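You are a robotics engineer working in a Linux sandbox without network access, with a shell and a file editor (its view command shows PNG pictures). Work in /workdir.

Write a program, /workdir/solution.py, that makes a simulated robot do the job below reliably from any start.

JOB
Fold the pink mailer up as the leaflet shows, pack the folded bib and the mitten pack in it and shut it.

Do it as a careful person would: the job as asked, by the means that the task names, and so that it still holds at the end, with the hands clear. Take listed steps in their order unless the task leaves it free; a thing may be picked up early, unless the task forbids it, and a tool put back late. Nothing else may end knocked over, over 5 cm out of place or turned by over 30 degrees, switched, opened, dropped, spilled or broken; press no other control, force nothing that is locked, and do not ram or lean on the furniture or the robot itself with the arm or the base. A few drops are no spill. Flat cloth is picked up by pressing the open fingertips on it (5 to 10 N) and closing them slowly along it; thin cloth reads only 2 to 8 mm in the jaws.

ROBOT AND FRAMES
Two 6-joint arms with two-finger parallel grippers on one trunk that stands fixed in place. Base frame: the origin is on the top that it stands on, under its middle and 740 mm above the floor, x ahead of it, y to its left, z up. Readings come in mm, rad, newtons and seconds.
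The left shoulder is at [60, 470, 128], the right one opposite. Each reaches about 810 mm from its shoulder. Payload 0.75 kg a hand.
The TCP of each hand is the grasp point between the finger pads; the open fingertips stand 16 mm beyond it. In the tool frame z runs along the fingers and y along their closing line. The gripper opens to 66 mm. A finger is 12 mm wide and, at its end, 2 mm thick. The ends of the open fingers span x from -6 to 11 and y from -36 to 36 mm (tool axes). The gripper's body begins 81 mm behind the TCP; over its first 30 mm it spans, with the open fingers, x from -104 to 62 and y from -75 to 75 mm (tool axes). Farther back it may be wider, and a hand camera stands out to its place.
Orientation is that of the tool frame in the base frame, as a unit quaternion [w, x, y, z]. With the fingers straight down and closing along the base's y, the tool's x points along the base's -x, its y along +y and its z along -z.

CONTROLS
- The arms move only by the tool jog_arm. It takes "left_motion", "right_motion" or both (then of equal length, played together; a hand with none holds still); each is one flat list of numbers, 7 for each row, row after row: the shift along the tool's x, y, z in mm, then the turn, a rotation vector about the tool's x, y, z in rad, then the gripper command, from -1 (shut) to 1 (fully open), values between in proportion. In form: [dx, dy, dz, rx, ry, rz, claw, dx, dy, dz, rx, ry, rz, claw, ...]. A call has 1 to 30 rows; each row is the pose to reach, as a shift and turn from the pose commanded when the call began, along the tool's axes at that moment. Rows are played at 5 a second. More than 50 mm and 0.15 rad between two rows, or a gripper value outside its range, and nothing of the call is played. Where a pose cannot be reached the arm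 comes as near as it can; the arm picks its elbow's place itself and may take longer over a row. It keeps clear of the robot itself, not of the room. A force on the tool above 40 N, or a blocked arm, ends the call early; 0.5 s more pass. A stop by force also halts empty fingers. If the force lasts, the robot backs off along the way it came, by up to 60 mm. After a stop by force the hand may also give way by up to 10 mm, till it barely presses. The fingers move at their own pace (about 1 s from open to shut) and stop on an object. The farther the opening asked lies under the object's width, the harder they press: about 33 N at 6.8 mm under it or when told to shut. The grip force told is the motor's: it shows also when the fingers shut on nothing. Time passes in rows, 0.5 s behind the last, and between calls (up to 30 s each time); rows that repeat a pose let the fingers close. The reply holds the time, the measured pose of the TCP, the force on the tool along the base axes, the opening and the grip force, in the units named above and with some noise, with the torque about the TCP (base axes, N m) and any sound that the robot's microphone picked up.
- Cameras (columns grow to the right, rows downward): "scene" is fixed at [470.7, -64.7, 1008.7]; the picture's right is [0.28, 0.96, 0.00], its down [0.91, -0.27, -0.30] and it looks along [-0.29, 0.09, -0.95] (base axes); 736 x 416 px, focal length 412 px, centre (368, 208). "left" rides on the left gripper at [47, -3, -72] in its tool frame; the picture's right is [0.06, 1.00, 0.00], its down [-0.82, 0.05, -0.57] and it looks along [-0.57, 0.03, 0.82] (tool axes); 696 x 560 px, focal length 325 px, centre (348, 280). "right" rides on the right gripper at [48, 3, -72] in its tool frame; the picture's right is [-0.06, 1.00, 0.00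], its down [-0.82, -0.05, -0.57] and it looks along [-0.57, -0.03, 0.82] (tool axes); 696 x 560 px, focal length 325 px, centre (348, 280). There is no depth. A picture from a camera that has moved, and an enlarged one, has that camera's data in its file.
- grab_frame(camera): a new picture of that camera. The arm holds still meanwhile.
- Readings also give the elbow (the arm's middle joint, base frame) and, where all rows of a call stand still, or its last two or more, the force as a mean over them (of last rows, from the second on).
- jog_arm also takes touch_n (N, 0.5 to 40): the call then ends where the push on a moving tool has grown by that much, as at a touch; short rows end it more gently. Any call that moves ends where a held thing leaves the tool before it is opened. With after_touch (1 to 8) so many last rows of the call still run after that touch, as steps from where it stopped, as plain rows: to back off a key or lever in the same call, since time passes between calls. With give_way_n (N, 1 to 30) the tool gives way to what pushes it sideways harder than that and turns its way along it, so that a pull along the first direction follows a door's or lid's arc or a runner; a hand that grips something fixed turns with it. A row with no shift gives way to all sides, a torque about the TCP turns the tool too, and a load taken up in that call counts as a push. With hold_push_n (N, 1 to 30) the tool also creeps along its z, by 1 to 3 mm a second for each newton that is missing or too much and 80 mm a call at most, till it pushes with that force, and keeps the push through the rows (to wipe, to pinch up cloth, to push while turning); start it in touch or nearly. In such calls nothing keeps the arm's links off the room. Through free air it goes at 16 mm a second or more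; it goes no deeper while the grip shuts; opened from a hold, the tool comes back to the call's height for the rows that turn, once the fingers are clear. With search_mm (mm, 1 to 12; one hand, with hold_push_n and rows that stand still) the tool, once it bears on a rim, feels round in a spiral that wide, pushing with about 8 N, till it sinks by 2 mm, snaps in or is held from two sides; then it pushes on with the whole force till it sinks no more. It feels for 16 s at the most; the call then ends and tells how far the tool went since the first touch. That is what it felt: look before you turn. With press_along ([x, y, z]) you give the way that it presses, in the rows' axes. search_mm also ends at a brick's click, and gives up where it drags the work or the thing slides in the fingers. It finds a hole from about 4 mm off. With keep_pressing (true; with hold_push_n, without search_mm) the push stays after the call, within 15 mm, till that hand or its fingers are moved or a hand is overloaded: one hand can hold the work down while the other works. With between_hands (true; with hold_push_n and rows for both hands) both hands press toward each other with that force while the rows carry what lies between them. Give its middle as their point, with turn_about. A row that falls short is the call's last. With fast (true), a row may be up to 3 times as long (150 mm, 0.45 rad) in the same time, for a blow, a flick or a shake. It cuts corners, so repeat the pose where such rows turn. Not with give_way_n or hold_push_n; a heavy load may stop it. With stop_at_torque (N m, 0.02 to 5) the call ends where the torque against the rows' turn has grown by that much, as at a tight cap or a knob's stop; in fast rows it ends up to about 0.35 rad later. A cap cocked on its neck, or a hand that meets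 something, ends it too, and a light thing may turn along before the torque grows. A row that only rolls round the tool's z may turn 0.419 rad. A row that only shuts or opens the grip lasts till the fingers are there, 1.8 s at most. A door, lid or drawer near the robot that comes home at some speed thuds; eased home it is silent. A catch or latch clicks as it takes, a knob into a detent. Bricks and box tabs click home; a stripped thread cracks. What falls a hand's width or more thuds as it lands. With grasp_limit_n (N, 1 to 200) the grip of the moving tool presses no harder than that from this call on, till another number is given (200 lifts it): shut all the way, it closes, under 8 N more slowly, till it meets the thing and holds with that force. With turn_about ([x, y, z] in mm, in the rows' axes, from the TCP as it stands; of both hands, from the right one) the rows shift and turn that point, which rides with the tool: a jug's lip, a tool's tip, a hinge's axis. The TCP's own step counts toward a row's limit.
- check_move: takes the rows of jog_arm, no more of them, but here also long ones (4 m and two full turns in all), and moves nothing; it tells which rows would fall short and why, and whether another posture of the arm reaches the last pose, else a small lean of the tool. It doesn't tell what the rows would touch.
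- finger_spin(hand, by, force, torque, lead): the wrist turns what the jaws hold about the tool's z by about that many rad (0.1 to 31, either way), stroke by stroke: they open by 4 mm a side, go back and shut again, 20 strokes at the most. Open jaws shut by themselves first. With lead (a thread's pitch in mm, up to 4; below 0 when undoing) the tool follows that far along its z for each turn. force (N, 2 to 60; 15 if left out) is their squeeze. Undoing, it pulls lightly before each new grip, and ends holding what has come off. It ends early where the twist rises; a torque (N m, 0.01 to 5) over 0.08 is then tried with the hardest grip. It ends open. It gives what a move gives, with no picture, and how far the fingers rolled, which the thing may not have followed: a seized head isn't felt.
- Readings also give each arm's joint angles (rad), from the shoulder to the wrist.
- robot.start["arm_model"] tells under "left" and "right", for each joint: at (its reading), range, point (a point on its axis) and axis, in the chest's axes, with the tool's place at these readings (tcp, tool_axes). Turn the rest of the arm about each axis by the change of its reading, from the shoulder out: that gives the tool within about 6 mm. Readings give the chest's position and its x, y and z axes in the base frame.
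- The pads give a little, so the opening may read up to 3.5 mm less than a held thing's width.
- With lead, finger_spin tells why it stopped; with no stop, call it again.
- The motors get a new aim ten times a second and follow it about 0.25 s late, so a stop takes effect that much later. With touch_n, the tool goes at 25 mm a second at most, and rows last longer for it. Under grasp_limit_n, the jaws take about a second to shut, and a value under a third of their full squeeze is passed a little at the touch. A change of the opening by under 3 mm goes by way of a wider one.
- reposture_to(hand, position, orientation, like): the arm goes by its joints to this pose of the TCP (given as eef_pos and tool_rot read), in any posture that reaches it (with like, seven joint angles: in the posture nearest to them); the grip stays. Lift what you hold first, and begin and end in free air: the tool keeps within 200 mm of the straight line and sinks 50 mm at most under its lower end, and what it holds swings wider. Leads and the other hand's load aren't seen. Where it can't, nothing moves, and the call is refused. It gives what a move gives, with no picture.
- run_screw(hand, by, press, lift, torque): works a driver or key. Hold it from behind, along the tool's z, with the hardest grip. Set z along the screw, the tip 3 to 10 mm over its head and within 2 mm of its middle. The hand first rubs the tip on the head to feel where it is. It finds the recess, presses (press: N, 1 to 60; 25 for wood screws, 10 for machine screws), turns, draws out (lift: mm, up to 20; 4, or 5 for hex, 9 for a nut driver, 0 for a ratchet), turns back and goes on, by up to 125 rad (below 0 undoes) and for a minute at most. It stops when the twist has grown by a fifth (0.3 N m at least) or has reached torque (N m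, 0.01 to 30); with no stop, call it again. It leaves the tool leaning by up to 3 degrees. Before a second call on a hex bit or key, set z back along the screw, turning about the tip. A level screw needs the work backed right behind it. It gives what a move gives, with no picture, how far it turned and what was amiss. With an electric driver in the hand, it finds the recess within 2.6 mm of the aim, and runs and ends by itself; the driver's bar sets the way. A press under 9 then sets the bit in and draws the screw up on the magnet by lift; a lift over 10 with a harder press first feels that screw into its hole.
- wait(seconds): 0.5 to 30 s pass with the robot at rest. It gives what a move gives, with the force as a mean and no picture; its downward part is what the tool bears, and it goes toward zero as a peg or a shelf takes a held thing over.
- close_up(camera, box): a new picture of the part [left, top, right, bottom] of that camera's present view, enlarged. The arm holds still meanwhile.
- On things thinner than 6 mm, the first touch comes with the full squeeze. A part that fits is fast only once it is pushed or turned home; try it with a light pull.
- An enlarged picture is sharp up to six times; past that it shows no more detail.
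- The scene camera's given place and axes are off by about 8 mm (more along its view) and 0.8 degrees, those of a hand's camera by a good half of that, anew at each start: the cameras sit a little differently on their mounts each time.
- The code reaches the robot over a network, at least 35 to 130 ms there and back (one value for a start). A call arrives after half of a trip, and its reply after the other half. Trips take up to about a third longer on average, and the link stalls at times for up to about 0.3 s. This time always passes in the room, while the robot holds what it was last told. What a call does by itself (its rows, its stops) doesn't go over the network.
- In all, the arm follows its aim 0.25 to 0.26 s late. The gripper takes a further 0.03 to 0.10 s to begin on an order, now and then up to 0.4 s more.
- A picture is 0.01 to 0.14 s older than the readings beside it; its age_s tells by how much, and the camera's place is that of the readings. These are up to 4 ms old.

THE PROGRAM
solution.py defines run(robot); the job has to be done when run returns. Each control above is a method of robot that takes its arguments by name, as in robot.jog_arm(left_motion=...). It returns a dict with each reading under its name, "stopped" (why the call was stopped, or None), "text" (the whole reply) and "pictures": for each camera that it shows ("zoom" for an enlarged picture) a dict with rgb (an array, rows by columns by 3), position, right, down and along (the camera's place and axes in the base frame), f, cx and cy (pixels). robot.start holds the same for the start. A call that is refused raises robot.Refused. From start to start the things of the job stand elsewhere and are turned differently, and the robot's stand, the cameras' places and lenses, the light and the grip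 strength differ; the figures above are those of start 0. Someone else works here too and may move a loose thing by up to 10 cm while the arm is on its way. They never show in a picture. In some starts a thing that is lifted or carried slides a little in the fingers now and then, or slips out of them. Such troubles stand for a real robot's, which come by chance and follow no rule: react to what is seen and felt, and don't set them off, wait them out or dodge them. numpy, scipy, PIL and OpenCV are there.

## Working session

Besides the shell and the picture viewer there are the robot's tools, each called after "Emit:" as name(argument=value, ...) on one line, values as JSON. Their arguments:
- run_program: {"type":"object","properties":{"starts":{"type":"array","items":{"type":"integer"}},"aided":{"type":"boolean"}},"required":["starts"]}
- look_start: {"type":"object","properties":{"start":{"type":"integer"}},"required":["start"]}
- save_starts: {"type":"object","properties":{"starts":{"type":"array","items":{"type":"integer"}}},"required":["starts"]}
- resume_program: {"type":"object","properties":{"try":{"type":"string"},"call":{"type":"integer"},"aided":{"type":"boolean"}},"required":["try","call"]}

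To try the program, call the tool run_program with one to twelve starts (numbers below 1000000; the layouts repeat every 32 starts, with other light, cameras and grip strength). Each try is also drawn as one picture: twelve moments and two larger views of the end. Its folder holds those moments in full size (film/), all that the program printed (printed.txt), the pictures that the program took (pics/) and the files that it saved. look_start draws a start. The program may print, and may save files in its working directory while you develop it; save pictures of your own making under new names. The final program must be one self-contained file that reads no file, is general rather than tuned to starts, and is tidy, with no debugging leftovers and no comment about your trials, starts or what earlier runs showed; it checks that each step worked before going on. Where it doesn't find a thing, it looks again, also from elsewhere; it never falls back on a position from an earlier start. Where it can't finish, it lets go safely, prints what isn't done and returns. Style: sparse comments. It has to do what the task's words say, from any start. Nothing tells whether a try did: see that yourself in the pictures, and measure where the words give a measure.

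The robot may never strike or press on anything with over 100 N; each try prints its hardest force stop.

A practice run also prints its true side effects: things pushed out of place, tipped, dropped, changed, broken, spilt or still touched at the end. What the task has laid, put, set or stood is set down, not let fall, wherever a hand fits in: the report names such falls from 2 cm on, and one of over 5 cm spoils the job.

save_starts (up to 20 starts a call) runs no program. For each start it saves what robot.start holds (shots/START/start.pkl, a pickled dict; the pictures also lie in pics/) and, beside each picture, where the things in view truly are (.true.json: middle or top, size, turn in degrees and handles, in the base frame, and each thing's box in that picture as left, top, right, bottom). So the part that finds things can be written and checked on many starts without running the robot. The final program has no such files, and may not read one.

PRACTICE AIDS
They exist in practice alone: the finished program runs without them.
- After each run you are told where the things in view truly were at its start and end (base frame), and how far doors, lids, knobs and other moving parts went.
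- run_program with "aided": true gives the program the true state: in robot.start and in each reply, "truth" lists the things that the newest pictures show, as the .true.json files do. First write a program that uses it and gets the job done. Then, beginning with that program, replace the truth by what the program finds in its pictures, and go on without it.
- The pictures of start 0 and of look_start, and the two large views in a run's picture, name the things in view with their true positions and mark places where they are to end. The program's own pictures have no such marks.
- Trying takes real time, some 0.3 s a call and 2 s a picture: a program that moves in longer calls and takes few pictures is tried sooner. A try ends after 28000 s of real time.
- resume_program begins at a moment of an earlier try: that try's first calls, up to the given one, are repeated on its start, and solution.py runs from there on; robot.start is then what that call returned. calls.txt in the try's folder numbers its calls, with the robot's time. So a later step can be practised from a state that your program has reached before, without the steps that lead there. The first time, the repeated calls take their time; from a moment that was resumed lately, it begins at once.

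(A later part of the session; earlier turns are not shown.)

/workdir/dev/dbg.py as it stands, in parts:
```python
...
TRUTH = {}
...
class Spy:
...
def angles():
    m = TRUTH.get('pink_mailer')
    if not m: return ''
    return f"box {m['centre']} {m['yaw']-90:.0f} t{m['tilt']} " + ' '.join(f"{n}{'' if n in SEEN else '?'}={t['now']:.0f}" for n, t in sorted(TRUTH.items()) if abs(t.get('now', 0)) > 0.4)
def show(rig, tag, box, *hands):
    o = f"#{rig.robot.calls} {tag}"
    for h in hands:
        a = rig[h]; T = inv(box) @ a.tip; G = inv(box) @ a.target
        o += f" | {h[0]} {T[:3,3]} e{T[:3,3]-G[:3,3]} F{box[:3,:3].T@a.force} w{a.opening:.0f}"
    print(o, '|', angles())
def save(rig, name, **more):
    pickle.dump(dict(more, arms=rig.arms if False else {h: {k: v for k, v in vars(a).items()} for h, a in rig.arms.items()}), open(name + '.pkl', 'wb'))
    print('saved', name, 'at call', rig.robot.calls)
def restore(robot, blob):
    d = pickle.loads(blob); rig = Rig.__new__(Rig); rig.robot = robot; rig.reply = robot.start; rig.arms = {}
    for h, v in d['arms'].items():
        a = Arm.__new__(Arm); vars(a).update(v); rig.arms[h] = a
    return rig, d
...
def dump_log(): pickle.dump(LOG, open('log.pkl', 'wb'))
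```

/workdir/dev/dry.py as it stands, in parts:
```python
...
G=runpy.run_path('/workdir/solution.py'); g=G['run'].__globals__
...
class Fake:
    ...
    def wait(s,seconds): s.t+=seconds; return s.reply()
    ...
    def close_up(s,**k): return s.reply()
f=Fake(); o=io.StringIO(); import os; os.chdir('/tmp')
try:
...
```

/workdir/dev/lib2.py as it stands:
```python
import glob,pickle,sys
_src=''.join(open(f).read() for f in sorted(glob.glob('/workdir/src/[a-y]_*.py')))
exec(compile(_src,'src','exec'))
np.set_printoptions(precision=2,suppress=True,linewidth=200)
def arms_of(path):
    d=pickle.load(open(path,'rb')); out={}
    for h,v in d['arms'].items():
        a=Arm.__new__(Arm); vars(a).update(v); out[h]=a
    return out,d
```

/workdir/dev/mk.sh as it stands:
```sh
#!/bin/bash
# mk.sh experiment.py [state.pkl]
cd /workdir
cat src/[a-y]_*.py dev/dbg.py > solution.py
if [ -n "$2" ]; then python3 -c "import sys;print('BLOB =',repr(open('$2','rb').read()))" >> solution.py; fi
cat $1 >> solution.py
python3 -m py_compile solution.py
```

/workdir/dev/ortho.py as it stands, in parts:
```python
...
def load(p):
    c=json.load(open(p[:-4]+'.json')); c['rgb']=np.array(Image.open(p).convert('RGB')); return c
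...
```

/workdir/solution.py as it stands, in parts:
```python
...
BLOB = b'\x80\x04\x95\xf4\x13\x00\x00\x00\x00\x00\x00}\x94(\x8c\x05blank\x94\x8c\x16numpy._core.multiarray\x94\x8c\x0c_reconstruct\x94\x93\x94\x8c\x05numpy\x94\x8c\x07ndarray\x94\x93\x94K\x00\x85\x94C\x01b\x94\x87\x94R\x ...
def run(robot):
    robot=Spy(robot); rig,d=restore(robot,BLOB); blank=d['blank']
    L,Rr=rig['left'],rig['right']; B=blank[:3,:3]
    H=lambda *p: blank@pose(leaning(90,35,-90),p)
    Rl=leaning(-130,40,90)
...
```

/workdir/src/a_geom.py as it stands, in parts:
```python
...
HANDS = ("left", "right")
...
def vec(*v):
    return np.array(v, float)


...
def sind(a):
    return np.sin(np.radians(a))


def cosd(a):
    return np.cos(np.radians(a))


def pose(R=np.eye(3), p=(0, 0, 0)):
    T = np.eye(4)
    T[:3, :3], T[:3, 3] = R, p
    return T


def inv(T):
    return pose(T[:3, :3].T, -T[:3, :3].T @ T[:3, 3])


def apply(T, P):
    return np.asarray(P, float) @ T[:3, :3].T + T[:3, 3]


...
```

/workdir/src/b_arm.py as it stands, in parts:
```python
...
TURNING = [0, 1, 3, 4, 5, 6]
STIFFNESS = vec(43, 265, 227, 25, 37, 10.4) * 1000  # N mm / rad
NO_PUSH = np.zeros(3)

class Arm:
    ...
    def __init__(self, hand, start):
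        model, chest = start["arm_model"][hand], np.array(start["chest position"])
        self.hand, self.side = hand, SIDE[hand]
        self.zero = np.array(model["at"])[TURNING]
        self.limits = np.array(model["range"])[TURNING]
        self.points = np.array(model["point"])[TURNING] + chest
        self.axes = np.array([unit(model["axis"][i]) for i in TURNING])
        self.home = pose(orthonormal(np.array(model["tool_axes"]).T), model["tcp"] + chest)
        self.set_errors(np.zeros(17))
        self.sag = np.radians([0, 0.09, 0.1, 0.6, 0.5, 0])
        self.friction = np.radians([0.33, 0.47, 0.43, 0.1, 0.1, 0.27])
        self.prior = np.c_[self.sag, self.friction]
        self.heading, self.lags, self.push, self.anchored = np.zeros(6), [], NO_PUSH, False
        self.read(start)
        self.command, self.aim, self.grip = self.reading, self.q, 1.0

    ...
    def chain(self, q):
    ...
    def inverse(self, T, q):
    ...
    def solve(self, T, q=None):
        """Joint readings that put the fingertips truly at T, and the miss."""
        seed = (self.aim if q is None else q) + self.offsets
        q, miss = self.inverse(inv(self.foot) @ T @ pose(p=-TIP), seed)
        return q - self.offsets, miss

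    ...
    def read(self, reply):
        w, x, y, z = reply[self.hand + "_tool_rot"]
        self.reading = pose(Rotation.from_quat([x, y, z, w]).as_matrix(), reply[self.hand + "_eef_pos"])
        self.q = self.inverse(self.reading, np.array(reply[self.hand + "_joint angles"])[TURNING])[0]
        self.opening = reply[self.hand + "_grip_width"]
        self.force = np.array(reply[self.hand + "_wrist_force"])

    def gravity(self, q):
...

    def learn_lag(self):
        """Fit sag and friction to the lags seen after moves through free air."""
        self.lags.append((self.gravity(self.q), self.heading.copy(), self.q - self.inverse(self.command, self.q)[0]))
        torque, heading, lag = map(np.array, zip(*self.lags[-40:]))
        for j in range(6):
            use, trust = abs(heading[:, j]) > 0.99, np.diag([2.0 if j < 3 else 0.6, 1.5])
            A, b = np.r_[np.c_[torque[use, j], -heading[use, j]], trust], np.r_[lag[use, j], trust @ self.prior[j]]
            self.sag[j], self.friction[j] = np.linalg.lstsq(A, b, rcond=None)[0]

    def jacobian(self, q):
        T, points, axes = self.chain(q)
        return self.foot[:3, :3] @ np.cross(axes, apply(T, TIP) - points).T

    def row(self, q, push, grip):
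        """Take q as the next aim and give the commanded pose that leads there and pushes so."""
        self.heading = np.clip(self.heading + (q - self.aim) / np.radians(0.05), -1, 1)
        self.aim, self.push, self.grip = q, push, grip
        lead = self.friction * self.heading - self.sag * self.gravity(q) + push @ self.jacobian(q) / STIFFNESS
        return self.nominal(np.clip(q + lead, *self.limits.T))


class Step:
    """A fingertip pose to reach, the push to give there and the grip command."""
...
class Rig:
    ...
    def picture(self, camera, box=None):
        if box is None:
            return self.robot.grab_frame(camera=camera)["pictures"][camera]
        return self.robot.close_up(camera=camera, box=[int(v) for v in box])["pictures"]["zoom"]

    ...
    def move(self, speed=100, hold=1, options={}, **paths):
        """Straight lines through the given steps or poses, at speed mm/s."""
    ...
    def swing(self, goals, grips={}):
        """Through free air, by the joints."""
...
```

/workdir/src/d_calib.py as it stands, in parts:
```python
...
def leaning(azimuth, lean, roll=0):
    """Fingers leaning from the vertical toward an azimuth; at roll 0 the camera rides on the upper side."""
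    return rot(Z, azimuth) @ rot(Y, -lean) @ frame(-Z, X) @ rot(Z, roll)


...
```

```bash
cd /workdir; head -12 runs/014_start4/printed.txt | cut -c1-100; cat > dev/k5.py <<'EOF'
exec(open('/workdir/dev/lib2.py').read())
A,d=arms_of(sys.argv[1]+'/end.pkl')
for h in HANDS:
    a=A[h]; print(h,np.degrees(a.sag),np.degrees(a.friction))
    for e in pickle.load(open(sys.argv[1]+'/log.pkl','rb')):
        if h not in e['moved']: continue
        q=e[h]['q']; c=a.inverse(e[h]['command'],q)[0]
        P,pts,ax=a.chain(q); J=np.c_[np.cross(ax,P[:3,3]-pts)/1000,ax]
        tau=J@np.r_[e['reply'][h+'_wrist_force'],e['reply'][h+'_torque']]
        print(e['call'],np.degrees(q-e[h]['aim']),np.degrees(q-c-a.sag*a.gravity(q)),e[h]['heading'].round(0).astype(int),tau.round(1))
    print(np.degrees(q))
EOF
python3 dev/k5.py runs/014_start4
```

```text
#4 over | r [-21.2 -49.7  10.2] e[-1.2  0.3  0.2] F[-0.2  0.1  2.3] w0 | l [126.5  55.4   9.6] e[ 0.
#5 (0, 0, -2) | r [-21.7 -50.    2.9] e[-1.7 -0.  -0.1] F[0.1 0.2 4.3] w0 | box [192.0, -13.0, 2.0] 
#6 (0, 0, -5) | r [-21.6 -49.9   2.6] e[-1.6  0.1 -0.4] F[ 0.1 -0.2  8.8] w0 | box [192.0, -13.0, 2.
#7 (0, 0, -10) | r [-21.8 -50.    2.6] e[-1.8  0.  -0.4] F[-0.8 -2.6 13.5] w0 | box [192.0, -13.0, 2
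#8 (2, 0, -10) | r [-21.7 -49.9   2.6] e[-1.7  0.1 -0.5] F[-2.7 -1.3 14.8] w0 | box [192.0, -13.0, 2
#9 (-2, 0, -10) | r [-21.8 -49.9   2.7] e[-1.8  0.1 -0.3] F[ 4.6  0.7 11.6] w0 | box [192.0, -13.0, 
#10 (0, 3, -10) | r [-21.8 -49.8   2.7] e[-1.8  0.2 -0.3] F[ 0.7 -5.7 13.1] w0 | box [192.0, -13.0, 
#11 (0, -3, -10) | r [-21.9 -49.9   2.5] e[-1.9  0.1 -0.5] F[-1.1  2.2 11.3] w0 | box [192.0, -13.0,
#12 (0, 0, -10) | r [-21.9 -50.    2.6] e[-1.9  0.  -0.4] F[ 0.3 -2.1 12.8] w0 | box [192.0, -13.0, 
#13 (0, 0, -6) | r [-21.9 -49.9   2.7] e[-1.9  0.1 -0.3] F[ 0.2 -1.5 10.3] w0 | box [192.0, -13.0, 2
#14 down | l [125.2  55.    0.4] e[-0.8  0.  -0.1] F[0.5 2.1 4.2] w0 | box [192.0, -13.0, 2.0] 2 t0 
#15 touch | l [123.5  56.4   0.4] e[ 5.5  1.4 -0.1] F[ 6.  -2.9  0.5] w0 | box [192.0, -13.0, 2.0] 2
left [0.   0.08 0.11 0.54 0.52 0.  ] [0.36 0.47 0.44 0.08 0.08 0.31]
3 [-0.11 -0.26  0.09  0.1  -0.08  0.12] [-0.44 -0.48  0.45 -0.03  0.02  0.39] [ 1  1 -1  1 -1 -1] [ 1.   0.   1.4 -0.2  1.1  0. ]
4 [-0.04  0.04 -0.04 -0.14 -0.01  0.01] [-0.37 -0.43 -0.48 -0.22  0.07  0.31] [ 1  1  1  1 -1 -1] [-0.  -1.1 -0.6  0.2  0.2  0.1]
14 [ 0.09 -0.03  0.05 -0.07  0.01 -0.2 ] [-0.23 -0.55 -0.42 -0.02  0.13  0.11] [ 1  1  1  1 -1 -1] [-0.7 -1.8 -0.6  0.1  0.3  0.1]
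15 [-0.56  0.05 -0.11  0.03 -0.27  0.04] [-0.92  0.47 -0.58  0.08 -0.16  0.35] [ 1 -1  1  1 -1 -1] [-1.8 -0.9 -2.2  0.3 -1.2  0. ]
16 [ 0.8   0.11 -0.15 -0.18  0.61  0.01] [-1.31  0.52 -0.77 -0.44 -0.22  0.3 ] [ 1 -1  1  1 -1 -1] [-2.5  0.1 -1.7 -0.1 -1.6 -0. ]
17 [ 0.93  0.43 -0.08 -0.11  0.59  0.23] [-0.59  0.83  0.17 -0.19 -0.37 -0.1 ] [-1 -1 -1 -1  1  1] [-1.   1.2  0.5 -0.5 -0.5 -0. ]
18 [ 1.54  0.56 -0.1   0.14  1.02  0.12] [-0.31  0.93  0.13  0.12  0.09 -0.2 ] [ 0 -1 -1 -1  1  1] [-0.1  1.3  0.5 -0.2 -0.3  0. ]
19 [ 1.69  0.71 -0.25 -0.13  0.9   0.01] [-0.36  1.06 -0.57 -0.07  0.02 -0.3 ] [ 1 -1  0 -1  1  1] [-1.  -0.1 -1.6  0.3 -1.2 -0. ]
20 [ 1.66  0.74  0.21 -0.18  0.64  0.19] [-0.29  1.04 -0.46  0.   -0.15 -0.13] [ 1 -1  1 -1  1  1] [-0.4  0.8 -1.1  0.2 -1.2 -0. ]
21 [ 1.36  0.87 -0.02 -0.3   0.76  0.06] [-0.34  1.11 -0.71  0.08  0.14 -0.24] [ 1 -1  1 -1  1  1] [-0.7  0.4 -1.3  0.3 -1.1 -0. ]
23 [-0.06  0.2  -0.32 -0.22  0.29 -0.08] [ 0.31 -0.27  0.12 -0.3   0.36  0.23] [-1  1 -1  1 -1 -1] [ 0.8  0.1  1.3 -0.2  1.   0.1]
24 [-0.88  0.49 -0.13 -0.05 -0.33 -0.17] [-1.25  0.96 -0.56 -0.13 -0.26  0.13] [ 1 -1  1  1 -1 -1] [-2.3  0.1 -2.1  0.1 -1.7 -0. ]
25 [ 0.07  0.49 -0.23 -0.27  0.13  0.4 ] [-0.3   0.96 -0.67 -0.27  0.21  0.09] [ 1 -1  1  0 -1  1] [-1.   0.5 -1.2  0.1 -1.1 -0. ]
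26 [ 0.01  0.04 -0.23 -0.15 -0.01  0.08] [ 0.38 -0.43  0.2  -0.22  0.07  0.39] [-1  1 -1  1 -1 -1] [ 1.2  0.1  1.5 -0.2  1.1  0.1]
27 [-0.02  0.42 -0.09 -0.07  0.08 -0.04] [-0.38  0.89 -0.53 -0.15  0.15 -0.35] [ 1 -1  1  1 -1  1] [-0.9  0.5 -1.2  0.  -1.  -0.1]
29 [ 0.01  0.17 -0.35 -0.35  0.27  0.32] [ 0.37 -0.31  0.08 -0.42  0.34  0.63] [-1  1 -1  1 -1 -1] [ 0.7  0.4  1.6 -0.3  0.9  0. ]
30 [ 0.13  0.36 -0.05 -0.32 -0.08  0.1 ] [-0.23  0.83 -0.48 -0.4  -0.    0.41] [ 1 -1  1  1 -1 -1] [-1.   0.7 -1.2  0.1 -1.1  0. ]
31 [-0.13  0.04 -0.04  0.12  0.08 -0.14] [ 0.23 -0.43  0.4   0.19  0.    0.17] [-1  1 -1 -1  1 -1] [ 0.4  0.2  1.4 -0.3  0.8  0.1]
32 [ 0.09  0.39 -0.21 -0.16  0.12 -0.14] [-0.28  0.86 -0.65 -0.24  0.19  0.17] [ 1 -1  1  1 -1 -1] [-0.5  0.5 -1.2  0.2 -1.   0. ]
34 [-0.1   0.08 -0.09 -0.03  0.29 -0.07] [ 0.27 -0.39  0.35  0.05  0.21  0.24] [-1  1 -1 -1  1 -1] [ 0.8  0.1  1.5 -0.2  0.9  0. ]
35 [-0.12  0.12  0.22  0.41  0.01 -0.57] [-0.49 -0.36 -0.21  0.33  0.09 -0.27] [ 1  1  1  1 -1 -1] [-0.1 -0.6 -0.2  0.1  0.1  0. ]
36 [-0.06  0.07 -0.18 -0.02  0.09  0.28] [ 0.3  -0.4   0.26  0.06  0.02  0.25] [-1  1 -1 -1  1  0] [ 0.9  0.1  1.8 -0.2  1.1  0. ]
[ 49.26  21.3  102.3   49.65  56.36 -15.86]
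right [0.   0.1  0.13 0.45 0.44 0.  ] [ 0.35  0.47  0.42 -0.04  0.04  0.32]
3 [-0.05 -0.02  0.16  0.51 -0.2  -0.19] [-0.38 -0.47 -0.4   0.37 -0.09 -0.44] [ 1  1  1  1 -1  1] [-0.  -1.1 -1.1  0.1 -0.2 -0. ]
4 [ 0.11 -0.04  0.04  0.33  0.06 -0.47] [-0.23 -0.5  -0.39  0.36  0.11 -0.14] [ 1  1  1  1 -1 -1] [ 0.1 -0.9 -0.7  0.1  0.1 -0. ]
5 [ 0.15 -0.04  0.14  0.62  0.05 -0.76] [-0.21 -0.69 -0.44  0.8   0.08 -0.38] [ 1  1  1  1 -1 -1] [ 0.  -1.9 -1.4  0.2  0.   0. ]
6 [ 0.28 -0.02  0.08 -0.06 -0.15 -0.28] [-0.1  -0.94 -0.73  0.42 -0.14  0.09] [ 1  1  1  1 -1 -1] [-0.1 -3.7 -2.7  0.3 -0.1  0. ]
7 [ 0.32 -0.02  0.02 -0.69 -0.1  -0.1 ] [-0.1  -1.4  -1.18  0.24 -0.12  0.3 ] [ 1  1  1  1 -1 -1] [-0.1 -5.3 -3.   0.4  0.1  0.1]
8 [ 0.38 -0.04  0.14 -0.   -0.37 -0.55] [ 1.05 -1.4  -0.97  0.93  0.28 -0.15] [ 1  1  1  1 -1 -1] [ 1.  -5.9 -3.5  0.5  0.7 -0. ]
9 [ 0.4  -0.07  0.06 -0.74 -0.29  0.09] [-1.1  -1.47 -1.23  0.17 -0.99  0.49] [ 1  1  1  1 -1 -1] [-1.7 -5.1 -4.6  0.4 -1.  -0. ]
10 [ 0.29 -0.02  0.17  0.67 -0.19 -1.36] [-0.63 -1.33 -0.75  1.23 -0.16 -0.98] [ 1  1  1  1 -1 -1] [-1.1 -5.  -2.1  0.2 -0.2 -0. ]
11 [ 0.31 -0.01  0.1  -0.02 -0.14 -0.78] [ 0.4  -1.46 -1.38  1.27 -0.21 -0.34] [ 1  1  1  1 -1 -1] [ 0.6 -5.  -4.2  0.6  0.   0.1]
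12 [ 0.33 -0.03  0.03 -0.66 -0.11 -0.11] [-0.09 -1.41 -1.17  0.26 -0.13  0.29] [ 1  1  1  1 -1 -1] [-0.4 -5.1 -3.1  0.3 -0.  -0. ]
13 [ 0.36 -0.03 -0.07 -1.34 -0.08  0.59] [-0.03 -1.05 -0.96 -0.77 -0.08  0.96] [ 1  1  1  1 -1 -1] [-0.3 -4.2 -2.6  0.3 -0.1  0. ]
[ 66.45  10.37 129.4   66.2   16.67   5.08]
```

```bash
cd /workdir; cat > dev/k6.py <<'EOF'
exec(open('/workdir/dev/lib2.py').read())
A,d=arms_of('runs/014_start4/end.pkl')
for h in HANDS:
    a=A[h]; R=[]
    for i,e in enumerate(pickle.load(open('runs/013_start4/log.pkl','rb'))):
        if i%6==0: R.append(e[h])
    if h=='left':
      for e in pickle.load(open('runs/014_start4/log.pkl','rb')):
        if e['call'] in(3,4) or e['call']>=25: R.append(e[h])
    L=np.degrees([e['q']-a.inverse(e['command'],e['q'])[0] for e in R]); G=np.array([a.gravity(e['q']) for e in R]); H=np.array([e['heading'] for e in R])
    for j in (1,2):
        for s in(1,-1):
            u=H[:,j]*s>.99; o=np.argsort(G[u,j]); print(h,j,s,' '.join(f'{g:.1f}:{l:.2f}' for g,l in zip(G[u,j][o],L[u,j][o])))
EOF
python3 dev/k6.py
```

```text
left 1 1 7.2:0.36 7.3:0.30 7.4:0.24 7.5:0.22 7.8:0.31 8.8:0.50 9.5:0.39 10.0:0.38 10.3:0.41 10.6:0.40 10.9:0.55 11.1:0.43 11.3:0.40 11.4:0.46
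left 1 -1 5.1:0.84 5.2:0.88 5.4:0.97 5.6:0.77 5.7:1.08 6.0:1.16 6.5:1.04 7.0:1.17 9.6:1.61 9.8:1.60 10.0:1.68 10.5:1.78
left 2 1 4.4:-0.04 4.5:0.12 4.5:0.31 4.7:-0.11 4.8:0.07 4.8:0.08 4.9:0.03 4.9:-0.10 5.1:0.03 5.3:0.31 5.4:0.07 5.4:0.01
left 2 -1 4.7:0.75 4.8:0.64 4.9:0.96 4.9:0.82 4.9:0.92 5.0:1.03 5.2:1.04 5.2:0.55 5.3:0.90 5.3:0.88 5.5:1.00 5.5:0.71 5.6:1.06 5.7:1.08
right 1 1 6.6:-0.02 8.1:0.42 8.3:0.08 9.0:0.33
right 1 -1 3.7:0.23 4.9:0.76 5.0:0.94 5.1:0.83 5.6:0.94 6.3:1.23 6.8:1.13 7.0:1.22 7.1:1.28 8.0:1.30
right 2 1 4.9:0.27 5.1:0.21 5.2:0.36 5.2:0.21 5.3:0.18 5.5:0.10 5.5:0.09 5.5:0.25
right 2 -1 4.1:1.06 4.4:0.67 5.1:0.92 5.3:1.19 5.4:0.66 5.5:1.05
```

```bash
cd /workdir; python3 - <<'EOF'
s=open('/workdir/src/b_arm.py').read()
s=s.replace("vec(43, 265, 227, 25, 37, 10.4)","vec(80, 265, 227, 25, 40, 10.4)")
s=s.replace("np.radians([0, 0.09, 0.1, 0.6, 0.5, 0])","np.radians([0, 0.1, 0.105, 0.55, 0.5, 0])")
s=s.replace("np.radians([0.33, 0.47, 0.43, 0.1, 0.1, 0.27])","np.radians([0.34, 0.058, 0.064, 0.09, 0.09, 0.28])")
a=s.index('    def learn_lag'); b=s.index('    def jacobian')
s=s[:a]+'''    def drag(self, q):
        """What each joint's lag is made of: the weight on it, and friction that grows with that weight."""
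        torque = self.gravity(q)
        return np.c_[torque, -self.heading * (1 + abs(torque) * (0, 1, 1, 0, 0, 0))]

    def learn_lag(self):
        """Fit sag and friction to the lags seen after moves through free air."""
        self.lags.append((self.drag(self.q), abs(self.heading) > 0.99, self.q - self.inverse(self.command, self.q)[0]))
        drag, moved, lag = map(np.array, zip(*self.lags[-40:]))
        for j, trust in enumerate((1.5, 6, 6, 3, 2, 2)):
            A, b = np.r_[drag[moved[:, j], j], np.eye(2) * trust], np.r_[lag[moved[:, j], j], LAG[j] * trust]
            self.lag[j] = np.linalg.lstsq(A, b, rcond=None)[0]

'''+s[b:]
a=s.index('        self.sag = '); b=s.index('        self.heading, self.lags')
s=s[:a]+'        self.lag = LAG.copy()\n'+s[b:]
s=s.replace("NO_PUSH = np","LAG = np.radians([(0, 0.34), (0.1, 0.058), (0.105, 0.064), (0.55, 0.09), (0.5, 0.09), (0, 0.28)])\nNO_PUSH = np")
s=s.replace("lead = self.friction * self.heading - self.sag * self.gravity(q) + push @ self.jacobian(q) / STIFFNESS","lead = push @ self.jacobian(q) / STIFFNESS - (self.drag(q) * self.lag).sum(1)")
open('/workdir/src/b_arm.py','w').write(s)
import pickle,numpy as np
d=pickle.load(open('/workdir/dev/s4.pkl','rb'))
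for h,v in d['arms'].items():
    v['lag']=np.radians([(0, 0.34), (0.1, 0.058), (0.105, 0.064), (0.55, 0.09), (0.5, 0.09), (0, 0.28)])
    for k in('sag','friction','prior'): v.pop(k,0)
pickle.dump(d,open('/workdir/dev/s4.pkl','wb'))
s=open('/workdir/dev/dry.py').read()
s=s.replace("a.sag*a.gravity","a.lag[:,0]*a.gravity")
open('/workdir/dev/dry.py','w').write(s)
s=open('/workdir/dev/dbg.py').read()
s=s.replace("""return f"box {m['centre']} {m['yaw']-90:.0f} t{m['tilt']} " +""","""return f"B{m['centre'][0]:.0f},{m['centre'][1]:.0f},{m['centre'][2]:.0f} {m['yaw']-90:.0f}° " + (f"t{m['tilt']} " if m['tilt'] else '') +""")
s=s.replace("""        o += f" | {h[0]} {T[:3,3]} e{T[:3,3]-G[:3,3]} F{box[:3,:3].T@a.force} w{a.opening:.0f}\"""","""        o += f" |{h[0]} {fm(G[:3,3],0)} e {fm(T[:3,3]-G[:3,3])} F {fm(box[:3,:3].T@a.force,0)}" + (f" w{a.opening:.1f}" if 0.5<a.opening<65 else '')""")
s=s.replace("def show(","def fm(v,n=1): return ','.join(f'{x:.{n}f}' for x in np.round(v,n)+0)\ndef show(")
open('/workdir/dev/dbg.py','w').write(s)
EOF
cat > dev/e9.py <<'EOF'
def run(robot):
    robot=Spy(robot); rig,d=restore(robot,BLOB); blank=d['blank']
    L,Rr=rig['left'],rig['right']; B=blank[:3,:3]
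    H=lambda *p: blank@pose(leaning(90,25,-90),p)
    Rl=leaning(-130,30,90); low=vec(0,-34.6*np.sign(Rl[2,1]),0)
    T=lambda *p: blank@pose(Rl,vec(*p)-Rl@low)
    A=lambda a,r,f=0: Step(T(54+r*cosd(a),30,1.5+r*sind(a)),B@vec(-cosd(a),0,-sind(a))*f)
    rig.swing({'right':Rr.solve(H(-30,10,40))[0],'left':L.solve(T(126,30,40))[0]},grips={'right':-1})
    rig.move(50,right=[H(-30,10,10)],left=[T(126,30,10)]); show(rig,'over',blank,'right','left')
    sh=lambda tag,h='left': show(rig,tag,blank,h)
    rig.move(15,right=[H(-30,10,3),Step(H(-30,10,3),(0,0,-10))],left=[T(126,30,0.3)]); sh('down')
    rig.move(15,left=[T(122,30,0.3),Step(T(121,30,0.3),B@vec(-3,0,0))]); sh('push')
    for a in(3,8,15,25,40):
        rig.move(15,left=[A(a,67,3)]); sh(a)
    rig.picture('right')
    rig.move(40,left=[A(40,67),A(40,80),T(135,30,4)]); sh('back')
    rig.move(40,left=[T(100,30,4)]); sh('under')
    for top in(60,90,110,130,150):
        rig.move(50,left=[A(a,54) for a in range(top-40,top+1,10)]); sh(top)
        if top in(90,130): rig.picture('right')
        rig.move(50,left=[A(a,56) for a in range(top,top-61,-10) if a>=10]); sh('rel')
    rig.picture('right')
    for i in range(2): robot.wait(seconds=4); sh('wait')
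    dump_log(); save(rig,'end',blank=blank)
EOF
dev/mk.sh dev/e9.py dev/s4.pkl; python3 dev/dry.py
```

```text
dry ok 21 moves 55 s
```

Emit:
resume_program(try="008_start4", call=36, aided=true)

```text
start 4: the program ran to its end; ended at 150 s after 29 calls; force stops 0; side effects: gift box is still touched; picture: runs/015_start4/film.png
truly, at the start (base frame, mm): pink mailer middle [192.0, -13.0, 2.0], turned 92.0 degrees; folded bib middle [209.0, -343.0, 9.0], turned 83.0 degrees; pink mailer inside top [188.0, -13.0, 3.0], turned 92.0 degrees; mitten pack middle [263.0, 398.0, 9.0], turned 37.0 degrees; pink mailer left front ear middle [280.0, -119.0, 2.0], turned to -0.0 degrees (shut 90.0, open 0.0); pink mailer front wall middle [277.0, -10.0, 2.0], turned to 0.0 degrees (shut 90.0, open 0.0); pink mailer left outer wall middle [197.0, -133.0, 2.0], turned to -0.0 degrees (shut 90.0, open 0.0); pink mailer left wall top middle [198.0, -168.0, 2.0], turned to 0.0 degrees (shut 90.0, open 0.0); pink mailer left inner wall middle [199.0, -202.0, 2.0], turned to 0.0 degrees (shut 90.0, open 0.0); pink mailer right front ear middle [272.0, 99.0, 2.0], turned to -0.0 degrees (shut 90.0, open 0.0); pink mailer right wall top middle [186.0, 141.0, 2.0], turned to 0.0 degrees (shut 90.0, open 0.0); pink mailer right outer wall middle [188.0, 107.0, 2.0], turned to -0.0 degrees (shut 90.0, open 0.0); pink mailer right inner wall middle [185.0, 176.0, 2.0], turned to 0.0 degrees (shut 90.0, open 0.0); pink mailer left back ear middle [112.0, -125.0, 2.0], turned to 0.0 degrees (shut 90.0, open 0.0); pink mailer back wall middle [107.0, -17.0, 2.0], turned to -0.0 degrees (shut 90.0, open 0.0); pink mailer right back ear middle [104.0, 92.0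, 2.0], turned to 0.0 degrees (shut 90.0, open 0.0)
truly, at the end (base frame, mm): pink mailer middle [187.0, -13.0, 2.0], turned 93.0 degrees; folded bib middle [209.0, -343.0, 9.0], turned 83.0 degrees; pink mailer inside top [183.0, -13.0, 3.0], turned 93.0 degrees; mitten pack middle [263.0, 398.0, 9.0], turned 37.0 degrees; pink mailer back wall middle [102.0, -18.0, 2.0], turned to 0.0 degrees (shut 90.0, open 0.0); pink mailer front wall middle [273.0, -9.0, 2.0], turned to 0.1 degrees (shut 90.0, open 0.0); pink mailer right back ear middle [98.0, 91.0, 2.0], turned to 0.0 degrees (shut 90.0, open 0.0); pink mailer right outer wall middle [181.0, 107.0, 2.0], turned to 0.0 degrees (shut 90.0, open 0.0); pink mailer left outer wall middle [194.0, -133.0, 2.0], turned to 0.1 degrees (shut 90.0, open 0.0); pink mailer right front ear middle [266.0, 100.0, 2.0], turned to 0.0 degrees (shut 90.0, open 0.0); pink mailer lid middle [18.0, -22.0, 2.0], turned to -0.0 degrees (shut 90.0, open 0.0); pink mailer left front ear middle [277.0, -117.0, 2.0], turned to 0.2 degrees (shut 90.0, open 0.0); pink mailer right wall top middle [179.0, 142.0, 2.0], turned to -0.0 degrees (shut 90.0, open 0.0); pink mailer left wall top middle [196.0, -168.0, 2.0], turned to -0.0 degrees (shut 90.0, open 0.0); pink mailer right lid wing middle [13.0, 78.0, 2.0], turned to 0.0 degrees (shut 90.0, open 0.0); pink mailer left lid wing middle [23.0, -122.0, 2.0], turned to -0.0 degrees (shut 90.0, open 0.0)
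truly, parts that move: pink mailer left front ear turns from 90 (shut) to 0 (open) degrees: -0 at the start, -0 to 0.2 on the way, 0.2 at the end; pink mailer front wall turns from 90 (shut) to 0 (open) degrees: 0 at the start, 0 to 0.1 on the way, 0.1 at the end; pink mailer left outer wall turns from 90 (shut) to 0 (open) degrees: -0 at the start, -0 to 0.1 on the way, 0.1 at the end; pink mailer left wall top turns from 90 (shut) to 0 (open) degrees: 0 at the start, 0 to 0 on the way, -0 at the end; pink mailer left inner wall turns from 90 (shut) to 0 (open) degrees: 0 at the start, 0 to 0 on the way, 0 at the end; pink mailer right front ear turns from 90 (shut) to 0 (open) degrees: -0 at the start, -0 to -0 on the way, 0 at the end; pink mailer right wall top turns from 90 (shut) to 0 (open) degrees: 0 at the start, 0 to 0 on the way, -0 at the end; pink mailer right outer wall turns from 90 (shut) to 0 (open) degrees: -0 at the start, -0 to 0.1 on the way, 0 at the end
#4 over |r -30,10,10 e -1.5,0.3,1.5 F 0,1,2 |l 107,7,27 e -1.1,-0.5,0.8 F 1,0,2 | B192,-13,2 2° 
#5 down |l 107,7,18 e -1.0,-0.5,-0.6 F 2,0,6 | B192,-14,2 2° 
#6 push |l 102,7,18 e 1.7,1.3,1.0 F 7,-5,-3 | B192,-14,2 2° 
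#7 3 |l 102,7,22 e -14.6,-2.6,-0.3 F 1,-1,-2 | B192,-14,2 2° 
#8 8 |l 101,7,28 e -14.5,-3.2,-0.9 F -1,1,-3 | B192,-14,2 2° 
#9 15 |l 99,7,36 e -13.2,-2.5,-2.0 F 0,0,-3 | B192,-14,2 2° 
#10 25 |l 95,7,47 e -9.9,-2.5,-0.8 F 2,-3,-2 | B192,-14,2 2° 
#11 40 |l 86,7,62 e -7.7,1.0,-3.9 F 3,-4,-2 | B192,-14,2 2° 
#13 back |l 116,7,21 e -0.4,-0.1,0.0 F -4,6,1 | B192,-14,2 2° 
#14 under |l 81,7,21 e -0.2,-0.1,-0.7 F 4,-6,-2 | B192,-14,2 2° 
#15 60 |l 62,7,66 e 10.5,4.4,-2.4 F 7,-3,-3 | B192,-14,2 2° 
#16 rel |l 90,7,29 e -0.9,-0.2,0.1 F 0,-1,3 | B192,-14,2 2° 
#17 90 |l 35,7,73 e 0.7,-0.2,-0.4 F 4,-5,-1 | B192,-14,2 2° 
#19 rel |l 83,7,47 e 2.1,0.1,0.0 F -2,3,1 | B192,-14,2 2° 
#20 110 |l 16,7,70 e 12.3,1.2,1.9 F 6,-6,0 | B192,-14,2 2° 
#21 rel |l 71,7,62 e -8.5,0.1,2.5 F -8,12,4 | B192,-14,2 2° 
#22 130 |l 0,7,60 e 27.4,2.3,9.8 F 10,-2,4 | B192,-14,2 2° 
#24 rel |l 54,7,71 e -0.9,1.2,0.2 F -4,6,-2 | B192,-14,2 2° 
#25 150 |l -12,7,46 e 37.7,3.8,7.9 F 12,3,10 | B190,-14,2 3° 
#26 rel |l 35,7,75 e -0.2,0.7,-0.3 F -4,5,0 | B187,-13,2 3° 
#28 wait |l 35,7,75 e -0.2,0.7,-0.3 F -4,5,0 | B187,-13,2 3° 
#29 wait |l 35,7,75 e -0.2,0.7,-0.3 F -4,5,0 | B187,-13,2 3° 
saved end at call 29
```

```bash
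cd /workdir; cat > dev/e10.py <<'EOF'
def run(robot):
    robot=Spy(robot); rig,d=restore(robot,BLOB); blank=d['blank']
    L,Rr=rig['left'],rig['right']; B=blank[:3,:3]
    H=lambda *p: blank@pose(leaning(90,35,-90),p)
    rig.swing({'right':Rr.solve(H(-45,25,40))[0]},grips={'right':-1})
    rig.move(40,right=[H(-45,25,10),H(-45,25,3),Step(H(-45,25,3),(0,0,-12))])
    fw=lambda: TRUTH['front']['now']
    for az,lean,f in((-130,30,5),(-150,50,5),(-150,50,8)):
        Rl=leaning(az,lean,90); low=vec(0,-34.6*np.sign(Rl[2,1]),0)
        T=lambda *p: blank@pose(Rl,vec(*p)-Rl@low)
        A=lambda a,r,f=0: Step(T(54+r*cosd(a),30,1.5+r*sind(a)),B@vec(-cosd(a),0,-sind(a))*f)
        sh=lambda tag: print(tag,fm(apply(inv(blank)@L.tip,low)),'F',fm(B.T@L.force,0),angles())
        rig.swing({'left':L.solve(T(128,30,30))[0]})
        rig.move(30,left=[T(128,30,8),T(126,30,1.5)]); sh('down')
        rig.move(15,left=[Step(T(120,30,1),B@vec(-1,0,0))]); sh('touch')
        rig.move(15,left=[Step(T(120,30,1),B@vec(-f,0,0))]); sh('push')
        rig.picture('right')
        for z in(2,3,4,6,10):
            rig.move(15,left=[Step(T(120,30,z),B@vec(-f,0,0))]); sh(z)
        if fw()>2: break
        rig.move(40,left=[T(130,30,30)])
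    for a in(15,25,40):
        rig.move(15,left=[A(a,66,f)]); sh(a)
    rig.move(40,left=[A(40,66),A(40,80),T(135,30,4)]); sh('back')
    if fw()>8:
        rig.move(40,right=[H(-45,25,15),H(-45,-60,15),H(-45,-60,3),Step(H(-45,-60,3),(0,0,-12))])
        rig.move(40,left=[T(100,30,4)]); sh('under')
        for top in(60,90,110,130,150):
            rig.move(50,left=[A(a,58) for a in range(top-40,top+1,10)]); sh(top)
            if top in(90,130): rig.picture('right')
            rig.move(50,left=[A(a,58) for a in range(top,top-61,-10) if a>=10]); sh('rel')
        for i in range(2): robot.wait(seconds=4); sh('wait')
    dump_log(); save(rig,'end',blank=blank)
EOF
dev/mk.sh dev/e10.py dev/s4.pkl; sed -i "s/^f=Fake()/import collections; g['TRUTH'].update({k:{'now':20.0} for k in ('front','back','lid')})\nf=Fake()/" dev/dry.py; python3 dev/dry.py
```

```text
dry ok 27 moves 80 s
```

Emit:
resume_program(try="008_start4", call=36, aided=true)

```text
start 4: the program ran to its end; ended at 155 s after 41 calls; force stops 0; side effects: gift box is still touched; picture: runs/016_start4/film.png
truly, at the start (base frame, mm): pink mailer middle [192.0, -13.0, 2.0], turned 92.0 degrees; folded bib middle [209.0, -343.0, 9.0], turned 83.0 degrees; pink mailer inside top [188.0, -13.0, 3.0], turned 92.0 degrees; mitten pack middle [263.0, 398.0, 9.0], turned 37.0 degrees; pink mailer left front ear middle [280.0, -119.0, 2.0], turned to -0.0 degrees (shut 90.0, open 0.0); pink mailer front wall middle [277.0, -10.0, 2.0], turned to 0.0 degrees (shut 90.0, open 0.0); pink mailer left outer wall middle [197.0, -133.0, 2.0], turned to -0.0 degrees (shut 90.0, open 0.0); pink mailer left wall top middle [198.0, -168.0, 2.0], turned to 0.0 degrees (shut 90.0, open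 0.0); pink mailer left inner wall middle [199.0, -202.0, 2.0], turned to 0.0 degrees (shut 90.0, open 0.0); pink mailer right front ear middle [272.0, 99.0, 2.0], turned to -0.0 degrees (shut 90.0, open 0.0); pink mailer right wall top middle [186.0, 141.0, 2.0], turned to 0.0 degrees (shut 90.0, open 0.0); pink mailer right outer wall middle [188.0, 107.0, 2.0], turned to -0.0 degrees (shut 90.0, open 0.0); pink mailer right inner wall middle [185.0, 176.0, 2.0], turned to 0.0 degrees (shut 90.0, open 0.0); pink mailer left back ear middle [112.0, -125.0, 2.0], turned to 0.0 degrees (shut 90.0, open 0.0); pink mailer back wall middle [107.0, -17.0, 2.0], turned to -0.0 degrees (shut 90.0, open 0.0); pink mailer right back ear middle [104.0, 92.0, 2.0], turned to 0.0 degrees (shut 90.0, open 0.0)
truly, at the end (base frame, mm): pink mailer middle [192.0, -13.0, 2.0], turned 92.0 degrees; folded bib middle [209.0, -343.0, 9.0], turned 83.0 degrees; pink mailer inside top [188.0, -13.0, 3.0], turned 92.0 degrees; mitten pack middle [263.0, 398.0, 9.0], turned 37.0 degrees; pink mailer back wall middle [106.0, -16.0, 2.0], turned to 0.0 degrees (shut 90.0, open 0.0); pink mailer front wall middle [277.0, -10.0, 2.0], turned to -0.0 degrees (shut 90.0, open 0.0); pink mailer right back ear middle [104.0, 92.0, 2.0], turned to 0.0 degrees (shut 90.0, open 0.0); pink mailer right front ear middle [272.0, 99.0, 2.0], turned to 0.0 degrees (shut 90.0, open 0.0); pink mailer right outer wall middle [187.0, 107.0, 2.0], turned to 0.0 degrees (shut 90.0, open 0.0); pink mailer lid middle [23.0, -20.0, 2.0], turned to -0.0 degrees (shut 90.0, open 0.0); pink mailer left outer wall middle [197.0, -133.0, 2.0], turned to 0.0 degrees (shut 90.0, open 0.0); pink mailer left front ear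 middle [280.0, -118.0, 2.0], turned to -0.0 degrees (shut 90.0, open 0.0); pink mailer right wall top middle [186.0, 142.0, 2.0], turned to -0.0 degrees (shut 90.0, open 0.0); pink mailer right lid wing middle [19.0, 81.0, 2.0], turned to 0.0 degrees (shut 90.0, open 0.0); pink mailer left lid wing middle [26.0, -120.0, 2.0], turned to -0.0 degrees (shut 90.0, open 0.0); pink mailer left wall top middle [198.0, -168.0, 2.0], turned to -0.0 degrees (shut 90.0, open 0.0)
truly, parts that move: pink mailer left front ear turns from 90 (shut) to 0 (open) degrees: -0 at the start, -0 to -0 on the way, -0 at the end; pink mailer front wall turns from 90 (shut) to 0 (open) degrees: 0 at the start, 0 to 0 on the way, -0 at the end; pink mailer left outer wall turns from 90 (shut) to 0 (open) degrees: -0 at the start, -0 to -0 on the way, 0 at the end; pink mailer left wall top turns from 90 (shut) to 0 (open) degrees: 0 at the start, 0 to 0 on the way, -0 at the end; pink mailer left inner wall turns from 90 (shut) to 0 (open) degrees: 0 at the start, 0 to 0 on the way, 0 at the end; pink mailer right front ear turns from 90 (shut) to 0 (open) degrees: -0 at the start, -0 to -0 on the way, 0 at the end; pink mailer right wall top turns from 90 (shut) to 0 (open) degrees: 0 at the start, 0 to 0 on the way, -0 at the end; pink mailer right outer wall turns from 90 (shut) to 0 (open) degrees: -0 at the start, -0 to -0 on the way, 0 at the end
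down 126.1,31.2,-0.3 F 1,3,6 B192,-13,2 2° 
touch 122.9,31.9,1.2 F 8,-6,-2 B192,-13,2 2° 
push 98.5,24.2,3.5 F 3,-5,-1 B192,-13,2 2° 
2 96.9,24.6,3.8 F 0,1,-2 B192,-13,2 2° 
3 97.8,23.5,5.6 F -1,2,-2 B192,-13,2 2° 
4 98.9,22.6,6.6 F 0,0,-3 B192,-13,2 2° 
6 98.6,23.1,7.4 F 0,0,-4 B192,-13,2 2° 
10 98.6,23.4,10.5 F 0,1,-3 B192,-13,2 2° 
down 126.3,31.0,1.0 F 2,0,2 B192,-13,2 2° 
touch 120.7,31.5,0.8 F 8,-6,-2 B192,-13,2 2° 
push 98.1,24.0,4.3 F 2,-3,0 B192,-13,2 2° 
2 97.8,24.3,4.7 F 2,-1,-2 B192,-13,2 2° 
3 98.4,23.8,6.1 F -2,0,-2 B192,-13,2 2° 
4 98.8,22.9,7.9 F 2,-3,-2 B192,-13,2 2° 
6 98.9,22.8,8.1 F 2,-2,-3 B192,-13,2 2° 
10 98.4,23.3,11.8 F 0,-1,-3 B192,-13,2 2° 
down 126.2,30.1,0.9 F 1,0,2 B192,-13,2 2° 
touch 120.6,30.2,1.8 F 7,-6,-2 B192,-13,2 2° 
push 91.1,22.9,4.4 F 3,-4,-2 B192,-13,2 2° 
2 90.6,23.1,4.7 F 2,-2,-3 B192,-13,2 2° 
3 90.3,23.3,7.0 F -1,2,-2 B192,-13,2 2° 
4 90.6,22.5,7.6 F 0,1,-3 B192,-13,2 2° 
6 91.1,21.8,9.5 F 1,0,-3 B192,-13,2 2° 
10 91.4,21.4,13.4 F 0,-1,-3 B192,-13,2 2° 
15 90.5,26.4,16.7 F 6,-6,-2 B192,-13,2 2° 
25 88.8,26.8,25.1 F 5,-6,-2 B192,-13,2 2° 
40 84.3,30.6,36.5 F 6,-7,-2 B192,-13,2 2° 
back 134.3,29.9,4.7 F -5,5,1 B192,-13,2 2° 
saved end at call 41
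```

```bash
cd /workdir; cat > dev/e11.py <<'EOF'
def run(robot):
    robot=Spy(robot); rig,d=restore(robot,BLOB); blank=d['blank']
    L,Rr=rig['left'],rig['right']; B=blank[:3,:3]
    H=lambda *p: blank@pose(leaning(90,35,-90),p)
    def hold(x,y):
        rig.move(60,right=[pose(p=(0,0,15))@Rr.target,H(x,y,15)]); rig.move(30,right=[H(x,y,3),Step(H(x,y,3),(0,0,-14))])
    rig.swing({'right':Rr.solve(H(-45,25,30))[0]},grips={'right':-1})
    def trial(name,edge,n,az,lean,f1,f2,down):
        Rl=leaning(az,lean,90); low=vec(0,-34.6*np.sign(Rl[2,1]),0); n=vec(*n); edge=vec(*edge)
        T=lambda o,z: blank@pose(Rl,edge+n*o+Z*z-Rl@low)
        F=lambda f,dn=0: B@(-n*f-Z*dn)
        out=[]
        def sh():
            p=apply(inv(blank)@L.tip,low)-edge; out.append(f"({p@n:.1f},{p[2]:.1f} {sum(TRUTH[k]['now'] for k in name):.1f}°)")
        rig.swing({'left':L.solve(T(6,25))[0]})
        rig.move(30,left=[T(6,6),T(6,.5),Step(T(6,.5),F(0,down))]); sh()
        rig.move(15,left=[Step(T(2,.5),F(f1,down))]); sh()
        rig.move(15,left=[Step(T(2,.5),F(f2,0))]); sh()
        for z in(2,4,8):
            rig.move(15,left=[Step(T(2,z),F(f2))]); sh()
        print(name,az,lean,f1,f2,down,' '.join(out),angles())
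        rig.move(40,left=[T(2,8),T(12,25)])
    hold(-45,25)
    for a in((-130,30,5,2,2),(-130,30,5,5,2),(-150,50,6,3,2),(-170,15,5,3,2)):
        trial(['front'],(117.2,30,0),X,*a)
    hold(40,-10)
    for a in((-90,55,5,2,2),(-90,30,5,2,2),(-90,15,5,4,2)):
        trial(['Rfront_ear'],(80,135,0),Y,*a)
    dump_log(); save(rig,'end',blank=blank)
EOF
dev/mk.sh dev/e11.py dev/s4.pkl; sed -i "s/for k in ('front','back','lid')/for k in 'front back lid tuck_flap Rfront_ear Lfront_ear Rback_ear Lback_ear Router Rtop Rinner Louter Ltop Linner Rlid_wing Llid_wing'.split()/" dev/dry.py; python3 dev/dry.py
```

```text
dry ok 61 moves 109 s
```

Emit:
resume_program(try="008_start4", call=36, aided=true)

```text
start 4: the program ran to its end; ended at 203 s after 63 calls; force stops 0; side effects: gift box is still touched; picture: runs/017_start4/film.png
truly, at the start (base frame, mm): pink mailer middle [192.0, -13.0, 2.0], turned 92.0 degrees; folded bib middle [209.0, -343.0, 9.0], turned 83.0 degrees; pink mailer inside top [188.0, -13.0, 3.0], turned 92.0 degrees; mitten pack middle [263.0, 398.0, 9.0], turned 37.0 degrees; pink mailer left front ear middle [280.0, -119.0, 2.0], turned to -0.0 degrees (shut 90.0, open 0.0); pink mailer front wall middle [277.0, -10.0, 2.0], turned to 0.0 degrees (shut 90.0, open 0.0); pink mailer left outer wall middle [197.0, -133.0, 2.0], turned to -0.0 degrees (shut 90.0, open 0.0); pink mailer left wall top middle [198.0, -168.0, 2.0], turned to 0.0 degrees (shut 90.0, open 0.0); pink mailer left inner wall middle [199.0, -202.0, 2.0], turned to 0.0 degrees (shut 90.0, open 0.0); pink mailer right front ear middle [272.0, 99.0, 2.0], turned to -0.0 degrees (shut 90.0, open 0.0); pink mailer right wall top middle [186.0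, 141.0, 2.0], turned to 0.0 degrees (shut 90.0, open 0.0); pink mailer right outer wall middle [188.0, 107.0, 2.0], turned to -0.0 degrees (shut 90.0, open 0.0); pink mailer right inner wall middle [185.0, 176.0, 2.0], turned to 0.0 degrees (shut 90.0, open 0.0); pink mailer left back ear middle [112.0, -125.0, 2.0], turned to 0.0 degrees (shut 90.0, open 0.0); pink mailer back wall middle [107.0, -17.0, 2.0], turned to -0.0 degrees (shut 90.0, open 0.0); pink mailer right back ear middle [104.0, 92.0, 2.0], turned to 0.0 degrees (shut 90.0, open 0.0)
truly, at the end (base frame, mm): pink mailer middle [189.0, -15.0, 2.0], turned 93.0 degrees; folded bib middle [209.0, -343.0, 9.0], turned 83.0 degrees; pink mailer inside top [185.0, -15.0, 3.0], turned 93.0 degrees; mitten pack middle [263.0, 398.0, 9.0], turned 37.0 degrees; pink mailer front wall middle [274.0, -10.0, 2.0], turned to 0.0 degrees (shut 90.0, open 0.0); pink mailer right front ear middle [266.0, 98.0, 2.0], turned to 0.1 degrees (shut 90.0, open 0.0); pink mailer left front ear middle [279.0, -119.0, 2.0], turned to 0.0 degrees (shut 90.0, open 0.0); pink mailer right outer wall middle [181.0, 105.0, 2.0], turned to 0.1 degrees (shut 90.0, open 0.0); pink mailer right wall top middle [179.0, 139.0, 2.0], turned to -0.0 degrees (shut 90.0, open 0.0); pink mailer left outer wall middle [196.0, -135.0, 2.0], turned to 0.0 degrees (shut 90.0, open 0.0); pink mailer right inner wall middle [177.0, 174.0, 2.0], turned to -0.0 degrees (shut 90.0, open 0.0); pink mailer back wall middle [103.0, -20.0, 2.0], turned to 0.0 degrees (shut 90.0, open 0.0); pink mailer left back ear middle [111.0, -129.0, 2.0], turned to 0.0 degrees (shut 90.0, open 0.0); pink mailer left inner wall middle [200.0, -204.0, 2.0], turned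 to -0.0 degrees (shut 90.0, open 0.0); pink mailer right back ear middle [98.0, 88.0, 2.0], turned to 0.2 degrees (shut 90.0, open 0.0); pink mailer lid middle [19.0, -25.0, 2.0], turned to -0.0 degrees (shut 90.0, open 0.0)
truly, parts that move: pink mailer left front ear turns from 90 (shut) to 0 (open) degrees: -0 at the start, -0 to -0 on the way, 0 at the end; pink mailer front wall turns from 90 (shut) to 0 (open) degrees: 0 at the start, 0 to 1.2 on the way, 0 at the end; pink mailer left outer wall turns from 90 (shut) to 0 (open) degrees: -0 at the start, -0 to 0.1 on the way, 0 at the end; pink mailer left wall top turns from 90 (shut) to 0 (open) degrees: 0 at the start, 0 to 0 on the way, -0 at the end; pink mailer left inner wall turns from 90 (shut) to 0 (open) degrees: 0 at the start, 0 to 0 on the way, -0 at the end; pink mailer right front ear turns from 90 (shut) to 0 (open) degrees: -0 at the start, -0.1 to 9.3 on the way, 0.1 at the end; pink mailer right wall top turns from 90 (shut) to 0 (open) degrees: 0 at the start, 0 to 0 on the way, -0 at the end; pink mailer right outer wall turns from 90 (shut) to 0 (open) degrees: -0 at the start, -0 to 0.1 on the way, 0.1 at the end
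['front'] -130 30 5 2 2 (6.4,-0.6 0.0°) (4.1,-0.2 0.1°) (4.1,-0.0 0.2°) (4.1,1.4 0.3°) (-6.7,4.5 0.0°) (-7.9,8.2 0.0°) B191,-13,2 3° 
['front'] -130 30 5 5 2 (5.0,-0.5 0.0°) (2.1,-0.2 0.1°) (2.0,0.1 0.2°) (-21.6,3.8 0.0°) (-21.5,5.6 0.0°) (-21.6,7.6 0.0°) B189,-12,2 4° 
['front'] -150 50 6 3 2 (5.8,-0.3 0.0°) (-0.5,0.2 0.0°) (-0.5,0.7 0.0°) (-10.3,3.9 0.0°) (-9.8,5.5 0.0°) (-9.4,9.1 0.0°) B189,-12,2 4° 
['front'] -170 15 5 3 2 (5.6,-0.6 0.0°) (-2.0,-0.4 0.0°) (-1.9,0.8 1.1°) (-11.8,4.0 1.2°) (-12.0,4.5 1.2°) (-12.7,8.2 1.2°) B189,-12,2 4° front=1
['Rfront_ear'] -90 55 5 2 2 (6.9,-0.3 0.0°) (1.1,-0.0 0.0°) (1.1,-0.1 0.1°) (1.3,2.5 2.7°) (1.2,4.2 4.3°) (0.3,8.9 0.8°) B189,-15,2 4° Rfront_ear=1 front=1
['Rfront_ear'] -90 30 5 2 2 (6.1,-0.5 0.8°) (1.6,-0.4 0.7°) (1.5,-0.4 0.7°) (1.3,1.2 2.6°) (1.5,2.9 4.6°) (1.1,7.2 9.3°) B188,-15,2 4° Rfront_ear=9 front=1
['Rfront_ear'] -90 15 5 4 2 (7.1,-0.6 -0.1°) (1.6,-0.7 0.0°) (1.5,-0.7 0.0°) (1.3,0.1 0.8°) (1.1,2.6 3.5°) (0.8,6.4 8.1°) B189,-15,2 3° Rfront_ear=8
saved end at call 63
```

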